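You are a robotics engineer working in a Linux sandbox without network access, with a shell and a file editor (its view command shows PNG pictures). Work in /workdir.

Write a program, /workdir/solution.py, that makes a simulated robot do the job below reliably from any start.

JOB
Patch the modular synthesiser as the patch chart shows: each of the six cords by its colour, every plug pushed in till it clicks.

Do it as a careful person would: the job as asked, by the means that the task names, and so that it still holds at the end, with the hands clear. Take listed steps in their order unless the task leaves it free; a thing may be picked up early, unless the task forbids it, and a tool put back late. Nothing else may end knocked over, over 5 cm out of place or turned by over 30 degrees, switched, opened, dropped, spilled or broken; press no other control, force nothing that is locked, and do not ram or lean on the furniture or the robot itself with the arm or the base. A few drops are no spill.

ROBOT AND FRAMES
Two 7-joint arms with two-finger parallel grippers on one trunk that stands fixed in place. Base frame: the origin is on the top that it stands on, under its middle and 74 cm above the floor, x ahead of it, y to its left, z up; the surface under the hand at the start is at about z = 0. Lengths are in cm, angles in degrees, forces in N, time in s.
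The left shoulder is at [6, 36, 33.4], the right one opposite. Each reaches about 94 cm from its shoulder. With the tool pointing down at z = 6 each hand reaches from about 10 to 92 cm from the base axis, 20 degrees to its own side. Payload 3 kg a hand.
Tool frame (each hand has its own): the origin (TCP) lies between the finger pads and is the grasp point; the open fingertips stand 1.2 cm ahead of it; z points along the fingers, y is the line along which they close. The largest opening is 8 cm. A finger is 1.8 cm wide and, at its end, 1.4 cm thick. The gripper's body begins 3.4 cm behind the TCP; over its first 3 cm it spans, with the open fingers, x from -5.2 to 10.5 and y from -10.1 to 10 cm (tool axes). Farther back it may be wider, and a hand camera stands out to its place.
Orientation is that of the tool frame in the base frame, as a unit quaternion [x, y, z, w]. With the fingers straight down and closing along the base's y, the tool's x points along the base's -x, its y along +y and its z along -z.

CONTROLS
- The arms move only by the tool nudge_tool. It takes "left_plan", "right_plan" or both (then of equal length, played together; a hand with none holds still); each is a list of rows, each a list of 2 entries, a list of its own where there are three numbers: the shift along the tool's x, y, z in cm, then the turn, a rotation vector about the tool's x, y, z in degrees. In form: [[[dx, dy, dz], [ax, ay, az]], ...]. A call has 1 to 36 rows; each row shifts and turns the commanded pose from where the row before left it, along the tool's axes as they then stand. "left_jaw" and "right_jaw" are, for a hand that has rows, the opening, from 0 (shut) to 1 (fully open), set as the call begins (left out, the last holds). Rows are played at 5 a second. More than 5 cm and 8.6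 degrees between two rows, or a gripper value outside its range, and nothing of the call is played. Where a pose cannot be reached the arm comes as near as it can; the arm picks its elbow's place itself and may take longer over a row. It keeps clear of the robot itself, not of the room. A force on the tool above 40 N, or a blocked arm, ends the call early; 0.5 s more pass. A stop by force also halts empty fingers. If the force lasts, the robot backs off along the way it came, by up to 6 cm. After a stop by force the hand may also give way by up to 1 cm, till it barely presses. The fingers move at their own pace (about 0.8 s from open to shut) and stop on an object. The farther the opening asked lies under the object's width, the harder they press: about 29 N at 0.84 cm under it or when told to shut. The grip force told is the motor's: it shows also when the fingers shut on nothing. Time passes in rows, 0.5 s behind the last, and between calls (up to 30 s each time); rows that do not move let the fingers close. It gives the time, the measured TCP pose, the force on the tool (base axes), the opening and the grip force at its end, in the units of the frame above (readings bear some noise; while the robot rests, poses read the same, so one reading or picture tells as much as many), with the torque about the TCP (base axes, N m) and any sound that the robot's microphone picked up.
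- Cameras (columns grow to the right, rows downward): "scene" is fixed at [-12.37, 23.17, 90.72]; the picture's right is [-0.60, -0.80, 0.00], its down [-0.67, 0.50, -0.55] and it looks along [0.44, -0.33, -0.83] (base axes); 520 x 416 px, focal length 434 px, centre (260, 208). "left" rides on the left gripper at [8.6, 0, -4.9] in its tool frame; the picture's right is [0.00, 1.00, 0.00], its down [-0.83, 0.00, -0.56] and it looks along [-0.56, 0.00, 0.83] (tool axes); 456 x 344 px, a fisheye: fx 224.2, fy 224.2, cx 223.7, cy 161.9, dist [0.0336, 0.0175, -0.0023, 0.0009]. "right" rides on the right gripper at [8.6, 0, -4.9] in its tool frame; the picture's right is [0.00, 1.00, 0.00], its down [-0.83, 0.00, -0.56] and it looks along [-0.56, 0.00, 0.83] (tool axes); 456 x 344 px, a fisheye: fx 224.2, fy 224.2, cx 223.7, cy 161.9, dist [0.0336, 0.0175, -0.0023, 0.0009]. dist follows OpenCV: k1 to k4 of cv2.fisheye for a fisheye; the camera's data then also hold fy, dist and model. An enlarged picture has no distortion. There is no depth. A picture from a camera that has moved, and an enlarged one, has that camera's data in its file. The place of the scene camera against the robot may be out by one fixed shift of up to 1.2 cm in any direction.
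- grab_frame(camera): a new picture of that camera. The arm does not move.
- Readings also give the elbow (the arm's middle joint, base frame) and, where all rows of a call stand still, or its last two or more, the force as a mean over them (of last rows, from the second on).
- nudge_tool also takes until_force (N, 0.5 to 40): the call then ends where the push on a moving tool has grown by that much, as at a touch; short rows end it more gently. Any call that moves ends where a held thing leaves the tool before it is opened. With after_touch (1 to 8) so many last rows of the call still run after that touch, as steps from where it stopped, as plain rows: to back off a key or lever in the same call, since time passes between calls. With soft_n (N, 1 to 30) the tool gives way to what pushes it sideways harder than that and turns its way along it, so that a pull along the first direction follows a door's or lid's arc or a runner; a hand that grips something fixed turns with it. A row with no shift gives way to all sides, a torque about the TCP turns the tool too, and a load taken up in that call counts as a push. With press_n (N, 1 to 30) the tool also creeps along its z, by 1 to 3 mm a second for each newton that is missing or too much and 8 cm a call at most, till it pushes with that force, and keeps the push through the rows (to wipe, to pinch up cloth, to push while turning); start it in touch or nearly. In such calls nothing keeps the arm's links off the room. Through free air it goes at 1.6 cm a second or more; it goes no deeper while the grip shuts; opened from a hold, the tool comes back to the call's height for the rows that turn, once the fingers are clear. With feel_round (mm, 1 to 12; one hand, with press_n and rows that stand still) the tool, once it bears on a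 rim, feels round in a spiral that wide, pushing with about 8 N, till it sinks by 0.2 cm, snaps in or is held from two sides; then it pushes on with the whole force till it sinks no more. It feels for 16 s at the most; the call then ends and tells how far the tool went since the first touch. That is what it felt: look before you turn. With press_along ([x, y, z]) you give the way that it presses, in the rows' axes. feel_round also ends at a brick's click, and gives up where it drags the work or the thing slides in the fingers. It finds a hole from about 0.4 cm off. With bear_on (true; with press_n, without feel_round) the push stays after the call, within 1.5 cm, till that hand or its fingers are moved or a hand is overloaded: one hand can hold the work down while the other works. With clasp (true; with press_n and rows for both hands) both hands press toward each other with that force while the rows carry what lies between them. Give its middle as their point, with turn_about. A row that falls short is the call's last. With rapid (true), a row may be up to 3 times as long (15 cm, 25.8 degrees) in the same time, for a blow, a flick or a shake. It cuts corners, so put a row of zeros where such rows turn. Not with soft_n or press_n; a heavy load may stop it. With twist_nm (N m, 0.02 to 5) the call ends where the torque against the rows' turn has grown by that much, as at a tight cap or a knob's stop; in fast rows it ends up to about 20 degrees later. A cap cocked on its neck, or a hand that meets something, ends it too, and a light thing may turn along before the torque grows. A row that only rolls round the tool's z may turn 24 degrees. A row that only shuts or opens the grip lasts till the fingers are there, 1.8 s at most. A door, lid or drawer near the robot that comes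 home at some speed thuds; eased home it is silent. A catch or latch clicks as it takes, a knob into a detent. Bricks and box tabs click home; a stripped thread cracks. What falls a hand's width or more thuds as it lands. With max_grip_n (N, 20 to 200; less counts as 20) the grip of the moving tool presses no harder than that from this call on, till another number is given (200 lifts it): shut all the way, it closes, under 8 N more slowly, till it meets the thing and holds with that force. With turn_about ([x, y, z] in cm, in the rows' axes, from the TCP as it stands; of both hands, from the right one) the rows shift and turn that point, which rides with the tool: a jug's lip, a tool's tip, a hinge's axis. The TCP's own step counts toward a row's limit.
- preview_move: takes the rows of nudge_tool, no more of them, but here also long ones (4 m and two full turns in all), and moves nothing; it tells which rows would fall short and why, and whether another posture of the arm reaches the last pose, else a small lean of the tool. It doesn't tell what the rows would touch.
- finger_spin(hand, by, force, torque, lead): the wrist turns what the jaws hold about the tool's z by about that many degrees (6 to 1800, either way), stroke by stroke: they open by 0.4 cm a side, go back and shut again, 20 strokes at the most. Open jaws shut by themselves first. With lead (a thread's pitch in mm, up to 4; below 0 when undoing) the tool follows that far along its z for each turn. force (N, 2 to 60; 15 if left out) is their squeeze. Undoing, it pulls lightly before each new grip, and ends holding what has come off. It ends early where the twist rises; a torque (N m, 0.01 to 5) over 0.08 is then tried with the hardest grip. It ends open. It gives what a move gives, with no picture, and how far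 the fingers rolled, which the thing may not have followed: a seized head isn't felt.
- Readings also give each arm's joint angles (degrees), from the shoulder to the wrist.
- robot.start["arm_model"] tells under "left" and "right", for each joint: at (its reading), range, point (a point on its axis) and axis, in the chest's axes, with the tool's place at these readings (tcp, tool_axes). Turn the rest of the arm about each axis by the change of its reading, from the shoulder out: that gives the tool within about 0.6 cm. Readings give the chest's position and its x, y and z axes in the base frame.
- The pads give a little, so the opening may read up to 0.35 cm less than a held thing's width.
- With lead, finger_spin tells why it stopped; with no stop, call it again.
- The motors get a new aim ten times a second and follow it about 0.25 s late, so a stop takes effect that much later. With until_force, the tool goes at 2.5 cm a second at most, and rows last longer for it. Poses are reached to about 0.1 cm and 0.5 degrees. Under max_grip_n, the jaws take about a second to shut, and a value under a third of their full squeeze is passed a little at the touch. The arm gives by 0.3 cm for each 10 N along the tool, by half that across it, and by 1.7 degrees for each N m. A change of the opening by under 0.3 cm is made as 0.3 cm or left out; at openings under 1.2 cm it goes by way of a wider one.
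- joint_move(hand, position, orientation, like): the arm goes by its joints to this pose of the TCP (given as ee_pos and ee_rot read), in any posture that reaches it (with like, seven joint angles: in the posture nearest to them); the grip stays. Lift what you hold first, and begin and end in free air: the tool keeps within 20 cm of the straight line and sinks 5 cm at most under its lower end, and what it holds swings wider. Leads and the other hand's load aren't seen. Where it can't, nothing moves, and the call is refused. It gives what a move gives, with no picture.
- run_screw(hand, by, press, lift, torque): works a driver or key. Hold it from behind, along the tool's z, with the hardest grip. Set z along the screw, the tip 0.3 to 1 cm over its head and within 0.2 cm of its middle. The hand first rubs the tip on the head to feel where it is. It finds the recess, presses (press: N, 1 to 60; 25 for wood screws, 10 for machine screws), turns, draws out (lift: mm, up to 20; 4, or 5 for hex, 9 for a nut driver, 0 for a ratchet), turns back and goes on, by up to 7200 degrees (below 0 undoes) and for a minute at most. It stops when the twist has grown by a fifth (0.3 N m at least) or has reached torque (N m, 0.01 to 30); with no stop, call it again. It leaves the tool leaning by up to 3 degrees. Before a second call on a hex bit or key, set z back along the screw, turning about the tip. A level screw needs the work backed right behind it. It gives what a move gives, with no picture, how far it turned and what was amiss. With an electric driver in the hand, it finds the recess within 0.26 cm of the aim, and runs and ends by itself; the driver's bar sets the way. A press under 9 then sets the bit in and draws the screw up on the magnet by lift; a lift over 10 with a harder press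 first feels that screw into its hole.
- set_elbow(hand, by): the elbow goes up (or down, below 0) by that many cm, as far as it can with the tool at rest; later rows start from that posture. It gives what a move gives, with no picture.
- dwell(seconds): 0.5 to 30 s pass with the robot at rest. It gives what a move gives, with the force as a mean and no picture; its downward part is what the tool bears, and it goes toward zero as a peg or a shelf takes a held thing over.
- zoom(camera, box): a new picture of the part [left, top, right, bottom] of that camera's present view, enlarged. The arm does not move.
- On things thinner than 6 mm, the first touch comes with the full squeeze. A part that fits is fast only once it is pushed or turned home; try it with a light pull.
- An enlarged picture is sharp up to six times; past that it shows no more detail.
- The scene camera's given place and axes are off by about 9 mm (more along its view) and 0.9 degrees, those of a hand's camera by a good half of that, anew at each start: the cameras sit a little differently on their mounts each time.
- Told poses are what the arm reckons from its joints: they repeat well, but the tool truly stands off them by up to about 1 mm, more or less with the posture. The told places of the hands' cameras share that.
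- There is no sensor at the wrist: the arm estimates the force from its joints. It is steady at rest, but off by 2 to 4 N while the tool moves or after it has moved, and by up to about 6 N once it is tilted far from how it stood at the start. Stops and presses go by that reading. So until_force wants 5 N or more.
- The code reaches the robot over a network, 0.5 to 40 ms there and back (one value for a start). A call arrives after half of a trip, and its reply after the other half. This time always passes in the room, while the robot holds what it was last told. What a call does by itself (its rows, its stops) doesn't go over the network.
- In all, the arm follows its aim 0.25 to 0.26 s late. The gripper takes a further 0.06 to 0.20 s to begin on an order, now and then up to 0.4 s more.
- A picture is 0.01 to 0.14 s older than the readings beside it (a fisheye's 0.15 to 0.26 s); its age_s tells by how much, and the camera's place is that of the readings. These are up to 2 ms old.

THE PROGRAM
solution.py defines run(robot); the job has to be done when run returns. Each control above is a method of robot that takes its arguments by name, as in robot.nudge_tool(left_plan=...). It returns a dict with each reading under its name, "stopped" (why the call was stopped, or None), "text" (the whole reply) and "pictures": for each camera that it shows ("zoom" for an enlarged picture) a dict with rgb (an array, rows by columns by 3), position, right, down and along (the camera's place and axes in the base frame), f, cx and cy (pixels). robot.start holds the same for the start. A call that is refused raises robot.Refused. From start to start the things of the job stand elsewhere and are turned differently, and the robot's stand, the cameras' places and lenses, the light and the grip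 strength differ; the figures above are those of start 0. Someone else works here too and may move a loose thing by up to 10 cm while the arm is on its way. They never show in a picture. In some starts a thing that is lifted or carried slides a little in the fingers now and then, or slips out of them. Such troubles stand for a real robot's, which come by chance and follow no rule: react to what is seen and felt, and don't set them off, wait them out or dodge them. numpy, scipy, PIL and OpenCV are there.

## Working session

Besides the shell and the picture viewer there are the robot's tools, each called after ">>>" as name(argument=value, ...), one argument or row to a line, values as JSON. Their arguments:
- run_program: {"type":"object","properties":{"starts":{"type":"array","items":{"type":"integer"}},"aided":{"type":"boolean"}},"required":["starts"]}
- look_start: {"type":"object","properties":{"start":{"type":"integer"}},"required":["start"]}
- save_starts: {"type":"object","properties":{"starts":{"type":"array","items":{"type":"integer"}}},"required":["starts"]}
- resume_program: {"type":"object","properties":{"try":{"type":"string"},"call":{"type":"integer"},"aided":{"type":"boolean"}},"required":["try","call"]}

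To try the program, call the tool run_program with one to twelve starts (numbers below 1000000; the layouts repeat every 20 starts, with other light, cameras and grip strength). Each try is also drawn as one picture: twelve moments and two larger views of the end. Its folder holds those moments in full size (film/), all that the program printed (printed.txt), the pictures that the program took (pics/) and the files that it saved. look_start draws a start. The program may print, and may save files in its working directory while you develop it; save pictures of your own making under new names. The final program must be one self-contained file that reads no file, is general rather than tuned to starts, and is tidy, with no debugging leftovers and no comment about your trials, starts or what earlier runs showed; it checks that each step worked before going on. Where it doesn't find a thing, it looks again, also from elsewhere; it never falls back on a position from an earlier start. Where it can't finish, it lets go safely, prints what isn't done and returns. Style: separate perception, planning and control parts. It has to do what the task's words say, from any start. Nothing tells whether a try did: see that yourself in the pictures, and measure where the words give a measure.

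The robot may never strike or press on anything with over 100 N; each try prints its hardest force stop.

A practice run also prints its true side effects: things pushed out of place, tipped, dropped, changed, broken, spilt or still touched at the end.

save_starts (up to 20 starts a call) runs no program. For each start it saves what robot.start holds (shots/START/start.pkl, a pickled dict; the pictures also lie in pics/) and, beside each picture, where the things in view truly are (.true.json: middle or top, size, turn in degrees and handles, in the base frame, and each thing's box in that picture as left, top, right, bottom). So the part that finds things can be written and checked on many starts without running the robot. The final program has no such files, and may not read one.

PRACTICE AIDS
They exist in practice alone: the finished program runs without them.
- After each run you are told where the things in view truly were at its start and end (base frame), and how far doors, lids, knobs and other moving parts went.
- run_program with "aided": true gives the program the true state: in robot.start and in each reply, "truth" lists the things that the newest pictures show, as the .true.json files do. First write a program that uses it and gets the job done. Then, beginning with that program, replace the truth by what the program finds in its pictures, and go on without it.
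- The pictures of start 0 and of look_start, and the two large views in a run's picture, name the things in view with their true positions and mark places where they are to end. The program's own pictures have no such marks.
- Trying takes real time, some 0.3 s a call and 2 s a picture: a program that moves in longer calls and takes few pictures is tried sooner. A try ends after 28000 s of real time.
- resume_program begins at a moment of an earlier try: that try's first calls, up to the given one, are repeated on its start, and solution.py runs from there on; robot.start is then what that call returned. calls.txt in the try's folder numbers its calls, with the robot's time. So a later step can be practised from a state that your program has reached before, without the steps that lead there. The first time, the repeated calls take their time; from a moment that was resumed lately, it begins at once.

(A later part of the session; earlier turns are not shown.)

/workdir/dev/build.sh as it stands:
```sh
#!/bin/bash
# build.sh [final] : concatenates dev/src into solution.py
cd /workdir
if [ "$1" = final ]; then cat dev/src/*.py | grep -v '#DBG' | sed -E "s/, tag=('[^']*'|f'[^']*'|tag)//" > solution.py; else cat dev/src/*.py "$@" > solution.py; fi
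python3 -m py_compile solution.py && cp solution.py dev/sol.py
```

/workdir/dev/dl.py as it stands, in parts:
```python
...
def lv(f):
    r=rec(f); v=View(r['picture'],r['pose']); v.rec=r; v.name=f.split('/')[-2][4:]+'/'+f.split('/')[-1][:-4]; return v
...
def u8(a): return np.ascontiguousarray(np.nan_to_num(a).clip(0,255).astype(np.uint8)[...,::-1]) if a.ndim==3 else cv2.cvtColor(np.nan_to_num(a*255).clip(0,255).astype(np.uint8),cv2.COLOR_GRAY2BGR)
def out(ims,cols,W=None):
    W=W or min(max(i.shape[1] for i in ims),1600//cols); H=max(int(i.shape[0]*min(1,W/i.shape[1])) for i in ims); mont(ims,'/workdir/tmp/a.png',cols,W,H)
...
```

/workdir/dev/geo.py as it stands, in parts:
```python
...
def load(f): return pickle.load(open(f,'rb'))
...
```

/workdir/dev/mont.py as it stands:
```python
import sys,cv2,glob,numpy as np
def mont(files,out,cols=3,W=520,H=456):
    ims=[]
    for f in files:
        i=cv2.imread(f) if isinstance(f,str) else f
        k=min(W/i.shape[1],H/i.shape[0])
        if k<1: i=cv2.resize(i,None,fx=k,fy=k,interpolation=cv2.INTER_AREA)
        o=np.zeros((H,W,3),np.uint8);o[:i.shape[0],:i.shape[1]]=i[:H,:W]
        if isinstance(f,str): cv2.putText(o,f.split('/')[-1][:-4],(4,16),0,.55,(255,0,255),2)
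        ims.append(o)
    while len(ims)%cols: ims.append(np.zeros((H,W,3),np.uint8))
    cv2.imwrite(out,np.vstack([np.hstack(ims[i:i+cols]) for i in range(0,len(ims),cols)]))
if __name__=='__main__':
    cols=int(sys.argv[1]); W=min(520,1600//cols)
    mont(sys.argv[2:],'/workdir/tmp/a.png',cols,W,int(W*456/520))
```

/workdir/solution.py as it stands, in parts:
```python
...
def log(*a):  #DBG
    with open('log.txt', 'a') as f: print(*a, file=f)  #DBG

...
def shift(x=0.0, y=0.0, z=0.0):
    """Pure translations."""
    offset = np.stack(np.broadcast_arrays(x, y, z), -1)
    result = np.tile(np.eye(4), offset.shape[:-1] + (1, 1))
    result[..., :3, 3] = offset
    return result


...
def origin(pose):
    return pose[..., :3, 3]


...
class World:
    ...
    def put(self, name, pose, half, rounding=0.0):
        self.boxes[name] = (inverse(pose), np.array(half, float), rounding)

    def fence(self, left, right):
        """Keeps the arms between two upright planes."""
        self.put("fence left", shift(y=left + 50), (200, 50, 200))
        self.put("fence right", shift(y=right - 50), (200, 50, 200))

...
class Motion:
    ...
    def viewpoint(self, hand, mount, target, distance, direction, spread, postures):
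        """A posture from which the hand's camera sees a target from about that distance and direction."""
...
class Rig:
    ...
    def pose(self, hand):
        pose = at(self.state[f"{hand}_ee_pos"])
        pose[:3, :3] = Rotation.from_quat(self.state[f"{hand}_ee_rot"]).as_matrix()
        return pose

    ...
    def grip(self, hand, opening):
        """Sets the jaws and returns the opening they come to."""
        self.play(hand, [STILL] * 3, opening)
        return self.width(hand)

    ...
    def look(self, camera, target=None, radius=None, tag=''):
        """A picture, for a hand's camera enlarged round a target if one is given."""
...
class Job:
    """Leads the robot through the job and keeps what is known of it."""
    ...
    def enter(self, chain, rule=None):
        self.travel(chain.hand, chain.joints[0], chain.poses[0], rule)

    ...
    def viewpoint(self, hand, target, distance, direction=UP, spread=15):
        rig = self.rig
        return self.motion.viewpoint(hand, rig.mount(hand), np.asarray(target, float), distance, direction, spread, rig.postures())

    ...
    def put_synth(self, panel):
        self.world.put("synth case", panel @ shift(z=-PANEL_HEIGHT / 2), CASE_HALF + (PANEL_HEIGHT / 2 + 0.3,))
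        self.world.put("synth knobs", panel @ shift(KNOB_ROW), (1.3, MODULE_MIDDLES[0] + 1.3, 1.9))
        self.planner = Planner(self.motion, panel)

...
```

```bash
cd /workdir; cat dev/lg.sh dev/t23.py; grep -nE "^(PLAN|RESTAGE|MISHAP|UNPLUG|RELAY|CHECK)|restage|RESULT green|  tail|searched|hoist|TUG|   plug " runs/027_start126/log.txt | awk -F: '$1<440 || $1>1480' | sed -E 's/ +/ /g' | cut -c1-170 | grep -vE "^[0-9]{1,2}: plug" | head -110
```

```text
#!/bin/bash
# lg.sh RUN START FROM TO [width]
sed -n "$3,$4p" /workdir/runs/$1_start$2/log.txt | grep -vE "^   (plug|rough|plan|  try|restage)|dwell" | sed -E "s/np.float64//g; s/ +/ /g; s/\[ /[/g; s/nudge_tool/N/; s/joint_move/J/; s/stopped.*passed its limit/PASSED/; s/\(the readings.*//; s/([0-9]\.[0-9]{2})[0-9]+/\1/g" | cut -c1-${5:-190}
# t23.py RUN text [starts] : the last view before each mishap with that text (first of each streak only)
from dl import *
import re
L=[]
for d in sorted(glob.glob('/workdir/runs/%s_*'%sys.argv[1])):
    if len(sys.argv)>3 and d.split('start')[-1] not in sys.argv[3:]: continue
    last=None; streak=False
    for l in open(d+'/log.txt'):
        m=re.search(r'shot (\S+)',l)
        if m: last=m.group(1)
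        if 'RESULT' in l or l.startswith('UNPLUG') or l.startswith('CHECK'): streak=False
        if l.startswith('MISHAP') and sys.argv[2] in l and not streak: L.append(d+'/'+last+'.pkl'); streak=True
print(len(L)); ims=[]
for f in L[:20]:
    v=lv(f); c=v.rec['note'].get('colour','')
    a=u8(v.rgb.astype(float)); cv2.putText(a,v.name[5:12]+c,(4,34),0,1.2,(255,0,255),2); ims+= [a]
out(ims,5)
70: restage left cord0 20 [ 23.96 -42.68] [-0.39 -0.31 -0.87] costs 5.2 2.2 11.7 [38.72 26.25] [45.3 41.2] 6.0
71: restage left cord30 21 [ 24.58 -41.9 ] [-0.42 -0.27 -0.87] costs 5.4 2.2 11.0 [37.27 32.54] [49.12 20.43] 6.0
72: restage left cord30 24 [ 24.98 -38.83] [ 0. -0. -1.] costs 5.5 4.9 8.7 [51.31 17.2 ] [31.94 17.53] 6.0
73:RESTAGE green 56.1
102: restage left barrel0 35 [52.19 11.25] [ 0.08 -0.19 -0.98] costs 0.5 0.6 3.5 [68.54 23.87] [51.58 9.86] 7.5
103:RESTAGE green 126.5
107: plug [50.06 7.69 0.6 ] -158.0 1.3
108: plug [53.99 7.65 0.6 ] 112.0 1.13
109: searched 0.7299837886134749 [53.48 9.16 2.95]
112: plug [49.99 7.74 0.6 ] -158.0 1.3
113: plug [54.1 8.28 0.6 ] -173.0 1.14
114: searched 0.8908324555558296 [54.08 8.56 1. ]
130: plug [71.86 10.82 0.6 ] 60.0 0.97
131: plug [43.66 21.69 0.6 ] -60.0 1.26
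132: plug [46.26 24.29 0.6 ] -60.0 0.99
133: plug [52.06 11.09 0.6 ] -60.0 1.24
134: plug [45.93 16.95 0.6 ] -75.0 1.07
139:PLAN green 8.2 right FILTER SWEEP 190.7 (array([ 36.39, -39.18, 0.6 ]), np.float64(-80.0))
144: searched 0.6 []
145:MISHAP The green cord it does not lie where it did 201.3
151: plug [72.13 9.46 0.6 ] 60.0 0.95
152: plug [46.53 23.92 0.6 ] -60.0 1.24
153: plug [43.53 21.92 0.6 ] -60.0 1.17
160: plug [26.24 18.41 0.6 ] -83.0 1.28
161: plug [22.81 18.24 0.6 ] -75.0 0.91
162: plug [30.28 19.21 0.6 ] -98.0 1.3
163: plug [34.08 18.01 0.6 ] -98.0 1.28
164: plug [43.53 21.78 0.6 ] -60.0 1.28
165: plug [46.53 23.78 0.6 ] -60.0 1.24
166: plug [38.51 28.44 0.6 ] -105.0 1.05
167: plug [51.61 42.75 0.6 ] 0.0 1.04
172:PLAN green 11.5 right FILTER SWEEP 221.3 (array([ 36.39, -39.18, 0.6 ]), np.float64(-80.0))
177: searched 0.6 []
178:MISHAP The green cord it does not lie where it did 231.3
184: plug [26.29 18.31 0.6 ] -83.0 1.26
185: plug [22.29 17.91 0.6 ] -83.0 1.25
186: plug [30.33 19.11 0.6 ] -98.0 1.3
187: plug [34.13 17.91 0.6 ] -98.0 1.3
188: plug [46.59 23.87 0.6 ] -60.0 1.26
189: plug [43.59 21.87 0.6 ] -60.0 1.23
193: plug [26.24 18.21 0.6 ] -83.0 1.22
194: plug [30.48 19.21 0.6 ] -98.0 1.29
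195: plug [34.08 17.81 0.6 ] -98.0 1.28
196: plug [43.73 21.58 0.6 ] -60.0 1.27
197: plug [46.53 23.98 0.6 ] -60.0 1.24
202: plug [26.05 19.22 0.6 ] -83.0 1.06
203: plug [30.68 44.21 0.6 ] -90.0 1.26
204: plug [42.75 51.33 0.6 ] 60.0 1.0
208: restage right barrel0 35 [30.68 44.21] [ 0. 0.5 -0.87] costs 1.6 2.9 5.7 [ 50.87 -40.03] [ 35.15 -55.42] 12.0
209:RESTAGE green 252.3
216: searched 0.6 []
217:MISHAP The green cord it does not lie where it did 262.4
229: plug [22.44 17.81 0.6 ] -83.0 1.26
230: plug [26.06 18.2 0.6 ] -90.0 1.21
231: plug [30.48 19.21 0.6 ] -98.0 1.3
232: plug [34.28 18.01 0.6 ] -98.0 1.28
233: plug [43.73 21.58 0.6 ] -60.0 1.25
234: plug [46.73 23.78 0.6 ] -60.0 1.23
238: plug [22.43 17.83 0.6 ] -83.0 1.2
239: plug [26.23 18.43 0.6 ] -83.0 1.18
240: plug [30.48 19.43 0.6 ] -98.0 1.25
241: plug [34.08 18.03 0.6 ] -98.0 1.23
251: plug [ 31.62 -33.49 0.6 ] 98.0 1.25
252: plug [ 27.82 -34.09 0.6 ] 98.0 1.24
256: plug [ 27.82 -33.91 0.6 ] 98.0 1.29
257: plug [ 31.82 -33.51 0.6 ] 98.0 1.29
258: plug [ 43.64 -37.15 0.6 ] 105.0 1.26
259: plug [ 40.02 -37.91 0.6 ] 98.0 1.23
263: plug [ 27.8 -33.9 0.6] 98.0 1.23
264: plug [ 31.8 -33.5 0.6] 98.0 1.2
266:MISHAP The green cord no hand can take it 307.3
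272: plug [41.6 24.98 0.6 ] 120.0 0.93
273: plug [36.31 47.13 0.6 ] -150.0 1.27
274: plug [46.7 60.68 0.6 ] 53.0 1.16
278: restage left barrel30 35 [36.31 47.13] [-0. -0. -1.] costs 2.4 1.9 6.4 [26.3 20.73] [47.66 15.47] 12.0
279:RESTAGE green 313.5
285: plug [34.63 44.11 0.6 ] -75.0 1.3
286: plug [37.35 46.84 0.6 ] -60.0 1.3
287: searched 0.6 []
288:MISHAP The green cord it does not lie where it did 323.3
295: plug [39.4 46.58 0.6 ] -165.0 1.29
296: plug [51.48 51.61 0.6 ] 30.0 1.05
300: restage left barrel30 35 [39.4 46.58] [-0. -0. -1.] costs 1.9 1.4 1.7 [52.14 21.19] [41.88 40.65] 12.0
301:RESTAGE green 339.1
306: plug [40.38 46.76 0.6 ] -60.0 1.18
307: searched 0.6 []
308:MISHAP The green cord it does not lie where it did 347.6
315: plug [44.76 45.27 0.6 ] -158.0 1.28
316: plug [53.03 51.06 0.6 ] 53.0 1.08
322:PLAN green 12.5 left FILTER SWEEP 363.0 (array([ 35.86, -36.23, 0.6 ]), np.float64(-80.0))
326: plug [42.85 43.63 0.6 ] -135.0 1.3
327: plug [46.69 46.34 0.6 ] -112.0 1.2
328: searched 0.9333535227672425 [42.66 43.77 1. ]
331: plug [42.81 43.21 0.6 ] -98.0 1.3
332: plug [47.9 46.5 0.6] -68.0 1.12
333: searched 0.9155252934434189 [42.96 43.47 0.6 ]
344: tail view 0.3 [ 35.63 -34.9 0.6 ] [ 35.42 -37.61 41.23]
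347: plug [ 35.93 -30.65 0.6 ] -165.0 1.28
348: tail green planned [ 35.86 -36.23 0.6 ] -80.0 (array([[ 35.93, -30.65, 0.6 ]]), array([-165.])) 
352:RELAY green [-0.05 -4.46 0. ] 423.4
355: tail view 0.3 [ 35.63 -34.9 0.6 ] [ 31.66 -31.58 40.99]
358: plug [ 36.86 -32.37 0.6 ] -150.0 1.25
359: tail green planned [ 35.86 -36.23 0.6 ] -80.0 (array([[ 36.86, -32.37, 0.6 ]]), array([-150.])) 
363:RELAY green [-0.85 -7.55 0. ] 448.7
366: tail view 0.3 [ 35.63 -34.9 0.6 ] [ 35.24 -33.23 41.28]
369: plug [ 36.28 -33.65 0.6 ] -135.0 1.28
370: tail green planned [ 35.86 -36.23 0.6 ] -80.0 (array([[ 36.28, -33.65, 0.6 ]]), array([-135.])) 
374:RELAY green [-0.97 -8.32 0. ] 474.2
436: RESULT green FILTER SWEEP right True 550.6
1483: restage left barrel30 35 [ 35.93 -32.35] [ 0.03 0.21 -0.98] costs 3.7 3.1 6.9 [ 27.59 -28.76] [ 25.26 -35.42] 6.0
```

```bash
cd /workdir; ls runs/027_start126/v0[0-5]*.pkl | xargs -n1 basename | tr '\n' ' '; cd dev; cat > t35.py <<'E'
# t35.py RUN START numbers... : montage of saved views
from dl import *
ims=[]
for n in sys.argv[3:]:
    for f in glob.glob('/workdir/runs/%s_start%s/v%03d_*.pkl'%(sys.argv[1],sys.argv[2],int(n))):
        v=lv(f); a=u8(v.rgb.astype(float)); cv2.putText(a,os.path.basename(f)[:-4],(4,26),0,.9,(255,0,255),2); ims.append(a)
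out(ims,min(4,len(ims)))
E
python3 t35.py 027 126 16 17 18 19 20 21 22 23 24 25 26 27
```

```text
v001_survey_left.pkl v002_survey_right.pkl v003_spot_left.pkl v004_spot_left.pkl v005_spot_right.pkl v006_spot_right.pkl v007_cal_left.pkl v008_cal_left.pkl v009_cal_left.pkl v010_cal_left.pkl v011_cal_right.pkl v012_cal_right.pkl v013_cal_right.pkl v014_cal_right.pkl v015_chart_right.pkl v016_spot_right.pkl v017_pick_left.pkl v018_pick_left.pkl v019_spot_left.pkl v020_pick_left.pkl v021_pick_left.pkl v022_spot_left.pkl v023_pick_right.pkl v024_spot_right.pkl v025_spot_right.pkl v026_spot_left.pkl v027_pick_right.pkl v028_spot_right.pkl v029_spot_right.pkl v030_spot_left.pkl v031_pick_right.pkl v032_spot_right.pkl v033_spot_right.pkl v034_spot_right.pkl v035_spot_right.pkl v036_spot_right.pkl v037_spot_right.pkl v038_spot_right.pkl v039_spot_right.pkl v040_spot_right.pkl v041_spot_left.pkl v042_pick_left.pkl v043_spot_left.pkl v044_pick_left.pkl v045_spot_left.pkl v046_pick_left.pkl v047_pick_left.pkl v048_tail_right.pkl v049_tail_right.pkl v050_tail_right.pkl v051_offer_right.pkl v052_offer_right.pkl v053_offer_left.pkl v054_held_left.pkl v055_held_left.pkl v056_held_right.pkl v057_aim_right.pkl v058_spot_right.pkl v059_pick_left.pkl 
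```

View /workdir/tmp/a.png

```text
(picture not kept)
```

```bash
cd /workdir; ls runs/027_start126/film; dev/lg.sh 027 126 73 104 150; python3 - <<'E'
import cv2,glob
fs=sorted(glob.glob('/workdir/runs/027_start126/film/*.png'))[1:5]
ims=[cv2.imread(f) for f in fs]; print(ims[0].shape)
import numpy as np
cv2.imwrite('/workdir/tmp/a.png',np.vstack([np.hstack(ims[:2]),np.hstack(ims[2:])]))
E
```

```text
00_0s.png
01_52s.png
02_131s.png
03_227s.png
04_357s.png
05_558s.png
06_921s.png
07_1136s.png
08_1406s.png
09_1730s.png
10_2135s.png
11_2527s.png
RESTAGE green 56.1
 t=64.6 J right p [32.42 -28.91 62.61] F [0.2 0.6 -0.7] w 8.0 q [15 -45 0 115 0 105 0] 
 t=66.6 J left p [48.17 5.84 40.04] F [-0.3 0.9 0.4] w 8.0 q [24 -5 17 114 -14 77 -26] 
 t=69.2 J left p [24.9 -38.85 16. ] F [2. -0.6 -1.5] w 8.0 q [54 60 40 61 -36 70 -104] 
 t=70.4 N left p [25.1 -38.83 8.17] F [0.5 -1.2 -1.3] w 8.0 q [55 66 37 61 -38 64 -104] 
 shot v017_pick_left
 t=73.5 N left p [25.04 -38.17 4.68] F [0.3 -2.1 1. ] w 2.5 q [52 70 40 62 -44 62 -142] 
 shot v018_pick_left
 t=75.6 N left p [24.89 -38.27 3. ] F [1.2 -1.7 0. ] w 2.5 q [53 72 40 60 -44 61 -142] 
 t=77.2 N left p [24.99 -38.19 1.22] F [-0.1 0.2 5.2] w 2.5 q [54 74 39 59 -44 60 -142] 
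 t=78.7 N left p [24.99 -38.18 1.22] F [0.9 -0.9 3.5] w 0.19 q [54 74 39 59 -44 60 -142] 
 t=93.2 N left p [38.17 -30.99 31.41] F [1.9 -0.3 -1.4] w 0.19 q [36 48 50 63 -35 82 -157] 
 t=95.9 N left p [40.45 -29.59 35.35] F [1.2 -1. -1.9] w 0.19 q [36 47 50 58 -34 87 -160] 
 t=98.1 J left p [55.83 -11.01 40.37] F [0.3 -0.9 0.5] w 0.19 q [44 25 6 75 -22 83 -120] 
 t=100.5 J left p [51.33 17.23 43. ] F [1.9 -1.6 -0.3] w 0.19 q [58 -15 -32 118 -8 75 -48] 
 t=110.6 N left p [31.97 17.36 6.91] F [1.6 -1. 1.2] w 0.18 q [60 3 -22 169 9 8 -47] 
 t=112.7 N left p [31.89 17.48 3.02] F [2.1 -0.9 0.1] w 0.18 q [47 14 -2 165 38 1 -69] 
 t=114.0 N left p [31.89 17.49 3.01] F [2.2 -0.9 -0.1] w 2.48 q [47 14 -2 165 38 1 -69] 
 t=123.7 N left p [31.93 17.5 26.05] F [1.5 -1.1 -1.2] w 2.48 q [60 -41 -27 164 -21 55 -25] 
 t=125.5 J left p [47.56 11.63 32.21] F [-0.7 1.1 -1. ] w 2.48 q [50 -9 -12 130 -27 65 -66] 
 shot v019_spot_left
 known {'red': ([([22.6, 17.4], -83), ([26.6, 17.8], -83)], 25, 373, 86), 'yellow': ([([34.1, 18.3], -98), ([30.6, 18.6], -98)], 26, 354, 96), 'blue':
RESTAGE green 126.5
 t=130.8 J left p [52.2 11.16 15.91] F [1.8 -1.5 1.1] w 2.48 q [33 10 -5 138 21 24 -99] 
(400, 640, 3)
```

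View /workdir/tmp/a.png

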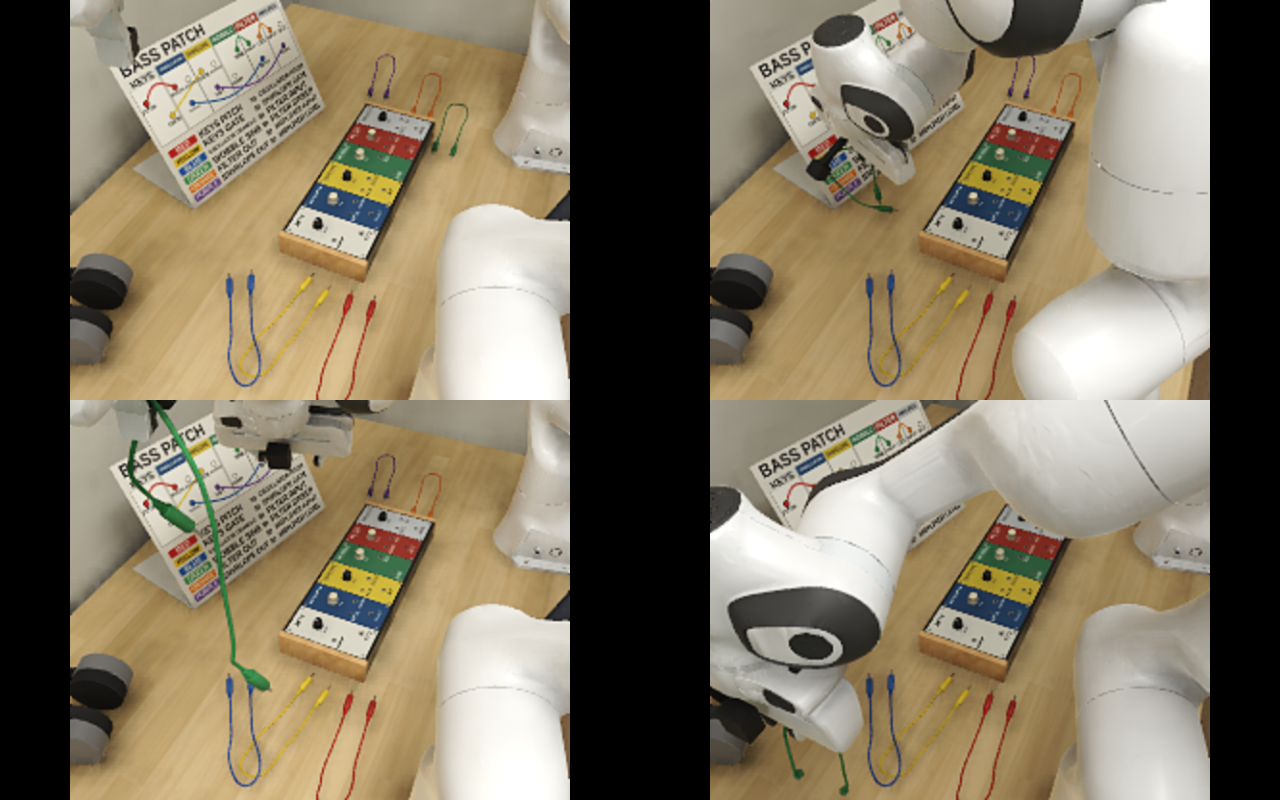

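```bash
cd /workdir; python3 - <<'E'
import cv2,glob,numpy as np
fs=sorted(glob.glob('/workdir/runs/027_start126/film/*.png'))
def c(f,x,y,s=200): return cv2.resize(cv2.imread(f)[y:y+s,x:x+s],(520,520),interpolation=cv2.INTER_CUBIC)
cv2.imwrite('/workdir/tmp/a.png',np.hstack([c(fs[2],110,60,170),c(fs[3],70,0,170),c(fs[4],70,200,200)]))
E
grep -n "" runs/027_start126/calls.txt | sed -n 52,80p | cut -c1-110
```

```text
52:52 74.6 s dwell
53:53 74.6 s zoom
54:54 75.6 s nudge_tool
55:55 77.2 s nudge_tool
56:56 78.7 s nudge_tool
57:57 93.2 s nudge_tool
58:58 95.9 s nudge_tool
59:59 98.1 s joint_move
60:60 100.5 s joint_move
61:61 104.0 s dwell
62:62 110.6 s nudge_tool
63:63 112.7 s nudge_tool
64:64 114.0 s nudge_tool
65:65 123.7 s nudge_tool
66:66 125.5 s joint_move
67:67 126.5 s dwell
68:68 126.6 s zoom
69:69 130.8 s joint_move
70:70 131.9 s nudge_tool
71:71 133.0 s dwell
72:72 133.0 s zoom
73:73 136.1 s nudge_tool
74:74 137.1 s dwell
75:75 137.1 s zoom
76:76 139.7 s nudge_tool
77:77 141.3 s nudge_tool
78:78 142.8 s nudge_tool
79:79 155.4 s nudge_tool
80:80 160.9 s nudge_tool
```

View /workdir/tmp/a.png

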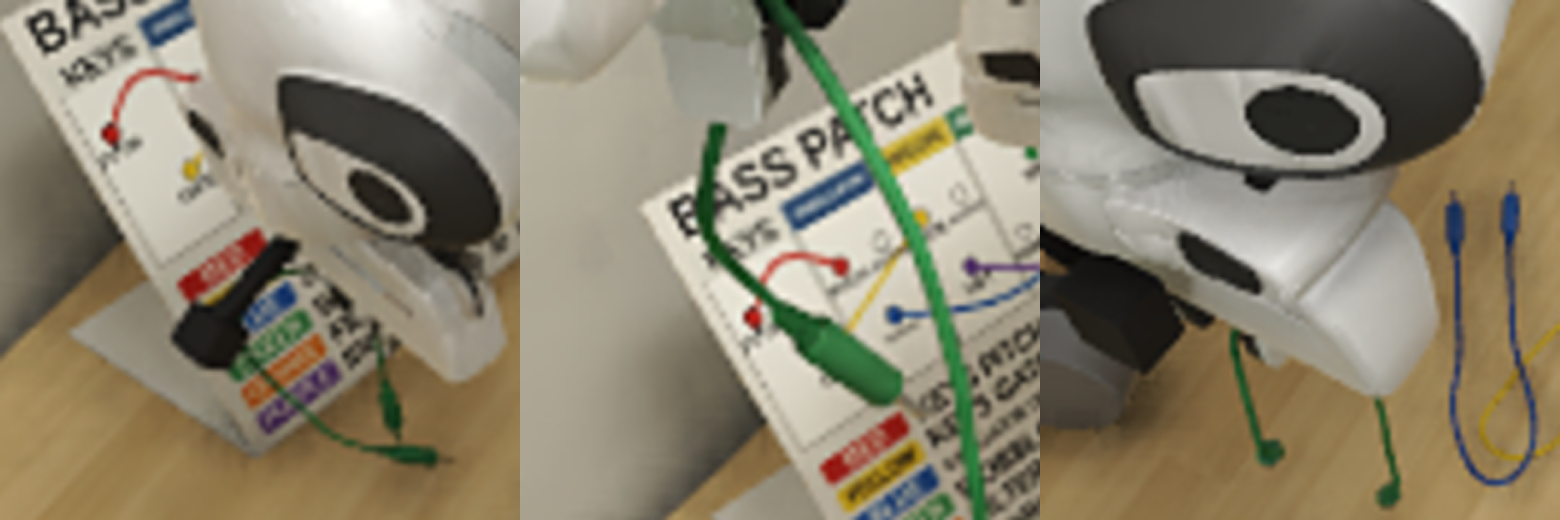

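```bash
cd /workdir; cat > dev/x1.py <<'E'


def run(robot):
    if "arm_model" not in robot.start: robot.start["arm_model"] = pickle.load(open('/workdir/shots/6/start.pkl', 'rb'))["arm_model"]
    job = Job(robot); rig = job.rig
    job.world.fence(55, -60); job.put_synth(shift(33.5, -7, 5)); job.world.put("chart", shift(68, 0), (10, 25, 31))
    def views(tag, dirs):
        for d in dirs:
            p = origin(rig.pose("left") @ shift(z=-2))
            ch = job.viewpoint("right", p, 24, np.array(d, float), 15)
            if np.isfinite(ch.cost):
                try:
                    job.enter(ch); rig.look("right", p, 9, tag=tag)
                except Mishap as m: log(m)
    rig.look("left", tag='own')
    views('a', [(0.3, -1, 0.1), (1, -0.6, 0.1), (-0.8, -1, 0.1)])
    rig.grip("left", 8); rig.look("left", tag='own')
    views('b', [(0.3, -1, 0.1)])
    rig.grip("left", 0); rig.grip("left", 8); rig.look("left", tag='own')
    rig.look("right", origin(rig.pose("left")), 12, tag='c')
E
dev/build.sh dev/x1.py; tail -3 solution.py
```

```text
    views('b', [(0.3, -1, 0.1)])
    rig.grip("left", 0); rig.grip("left", 8); rig.look("left", tag='own')
    rig.look("right", origin(rig.pose("left")), 12, tag='c')
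```

>>> resume_program(
  try="027_start126",
  call=65,
)

```text
start 126: the program ran to its end; ended at 148 s after 25 calls; force stops 0; side effects: pc green cord is still touched; picture: runs/028_start126/film.png
truly, at the start (base frame, cm): red patch cord middle [23.0, 30.1, 0.2]; red patch plug middle [22.2, 19.2, 0.6], turned -173.0 degrees; red patch plug middle [26.1, 19.6, 0.6], turned -174.0 degrees; yellow patch cord middle [34.2, 30.5, 0.2]; yellow patch plug middle [30.5, 20.4, 0.6], turned -15.0 degrees; yellow patch plug middle [34.2, 19.3, 0.6], turned 172.0 degrees; blue patch cord middle [38.8, 33.1, 0.4]; blue patch plug middle [43.1, 22.9, 0.6], turned 28.0 degrees; blue patch plug middle [46.0, 25.1, 0.6], turned 32.0 degrees; green patch cord middle [22.5, -36.0, 0.2]; green patch plug middle [19.9, -25.3, 0.6], turned 3.0 degrees; green patch plug middle [23.9, -25.1, 0.6], turned -176.0 degrees; orange patch cord middle [31.1, -45.6, 0.2]; orange patch plug middle [28.0, -35.1, 0.6], turned 6.0 degrees; orange patch plug middle [32.0, -34.6, 0.6], turned 6.0 degrees; purple patch cord middle [44.3, -49.2, 0.2]
truly, at the end (base frame, cm): red patch cord middle [23.0, 30.1, 0.2]; red patch plug middle [22.2, 19.2, 0.6], turned -173.0 degrees; red patch plug middle [26.1, 19.6, 0.6], turned -174.0 degrees; yellow patch cord middle [34.2, 30.5, 0.2]; yellow patch plug middle [30.5, 20.4, 0.6], turned -7.0 degrees; yellow patch plug middle [34.2, 19.3, 0.6], turned -9.0 degrees; blue patch cord middle [38.8, 33.1, 0.4]; blue patch plug middle [43.1, 22.9, 0.6], turned 28.0 degrees; blue patch plug middle [46.0, 25.1, 0.6], turned 32.0 degrees; green patch cord middle [35.9, 19.9, 19.2]; green patch plug middle [34.7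, 20.5, 3.8], turned -175.0 degrees; green patch plug middle [36.6, 15.2, 15.3], turned -173.0 degrees; orange patch cord middle [31.1, -45.6, 0.2]; purple patch cord middle [44.3, -49.2, 0.2]; modular synthesiser glide knob middle [36.2, 10.0, 5.8], turned to 135.0 degrees (shut 0.0, open 270.0); modular synthesiser tune knob middle [36.2, 3.2, 5.8], turned to 135.0 degrees (shut 0.0, open 270.0)
truly, parts that move: modular synthesiser glide knob turns from 0 (shut) to 270 (open) degrees: 135 at the start, 135 to 135 on the way, 135 at the end; modular synthesiser tune knob turns from 0 (shut) to 270 (open) degrees: 135 at the start, 135 to 135 on the way, 135 at the end
```

```bash
cd /workdir; ls; wc -l dev/src/*.py; cat dev/build.sh
```

```text
__pycache__
dev
pics
runs
shots
solution.py
start0
tmp
   164 dev/src/10_base.py
   497 dev/src/20_see.py
   656 dev/src/30_plan.py
   152 dev/src/40_ctrl.py
   788 dev/src/50_task.py
  2257 total
#!/bin/bash
# build.sh [final] : concatenates dev/src into solution.py
cd /workdir
if [ "$1" = final ]; then cat dev/src/*.py | grep -v '#DBG' | sed -E "s/, tag=('[^']*'|f'[^']*'|tag)//" > solution.py; else cat dev/src/*.py "$@" > solution.py; fi
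python3 -m py_compile solution.py && cp solution.py dev/sol.py
```

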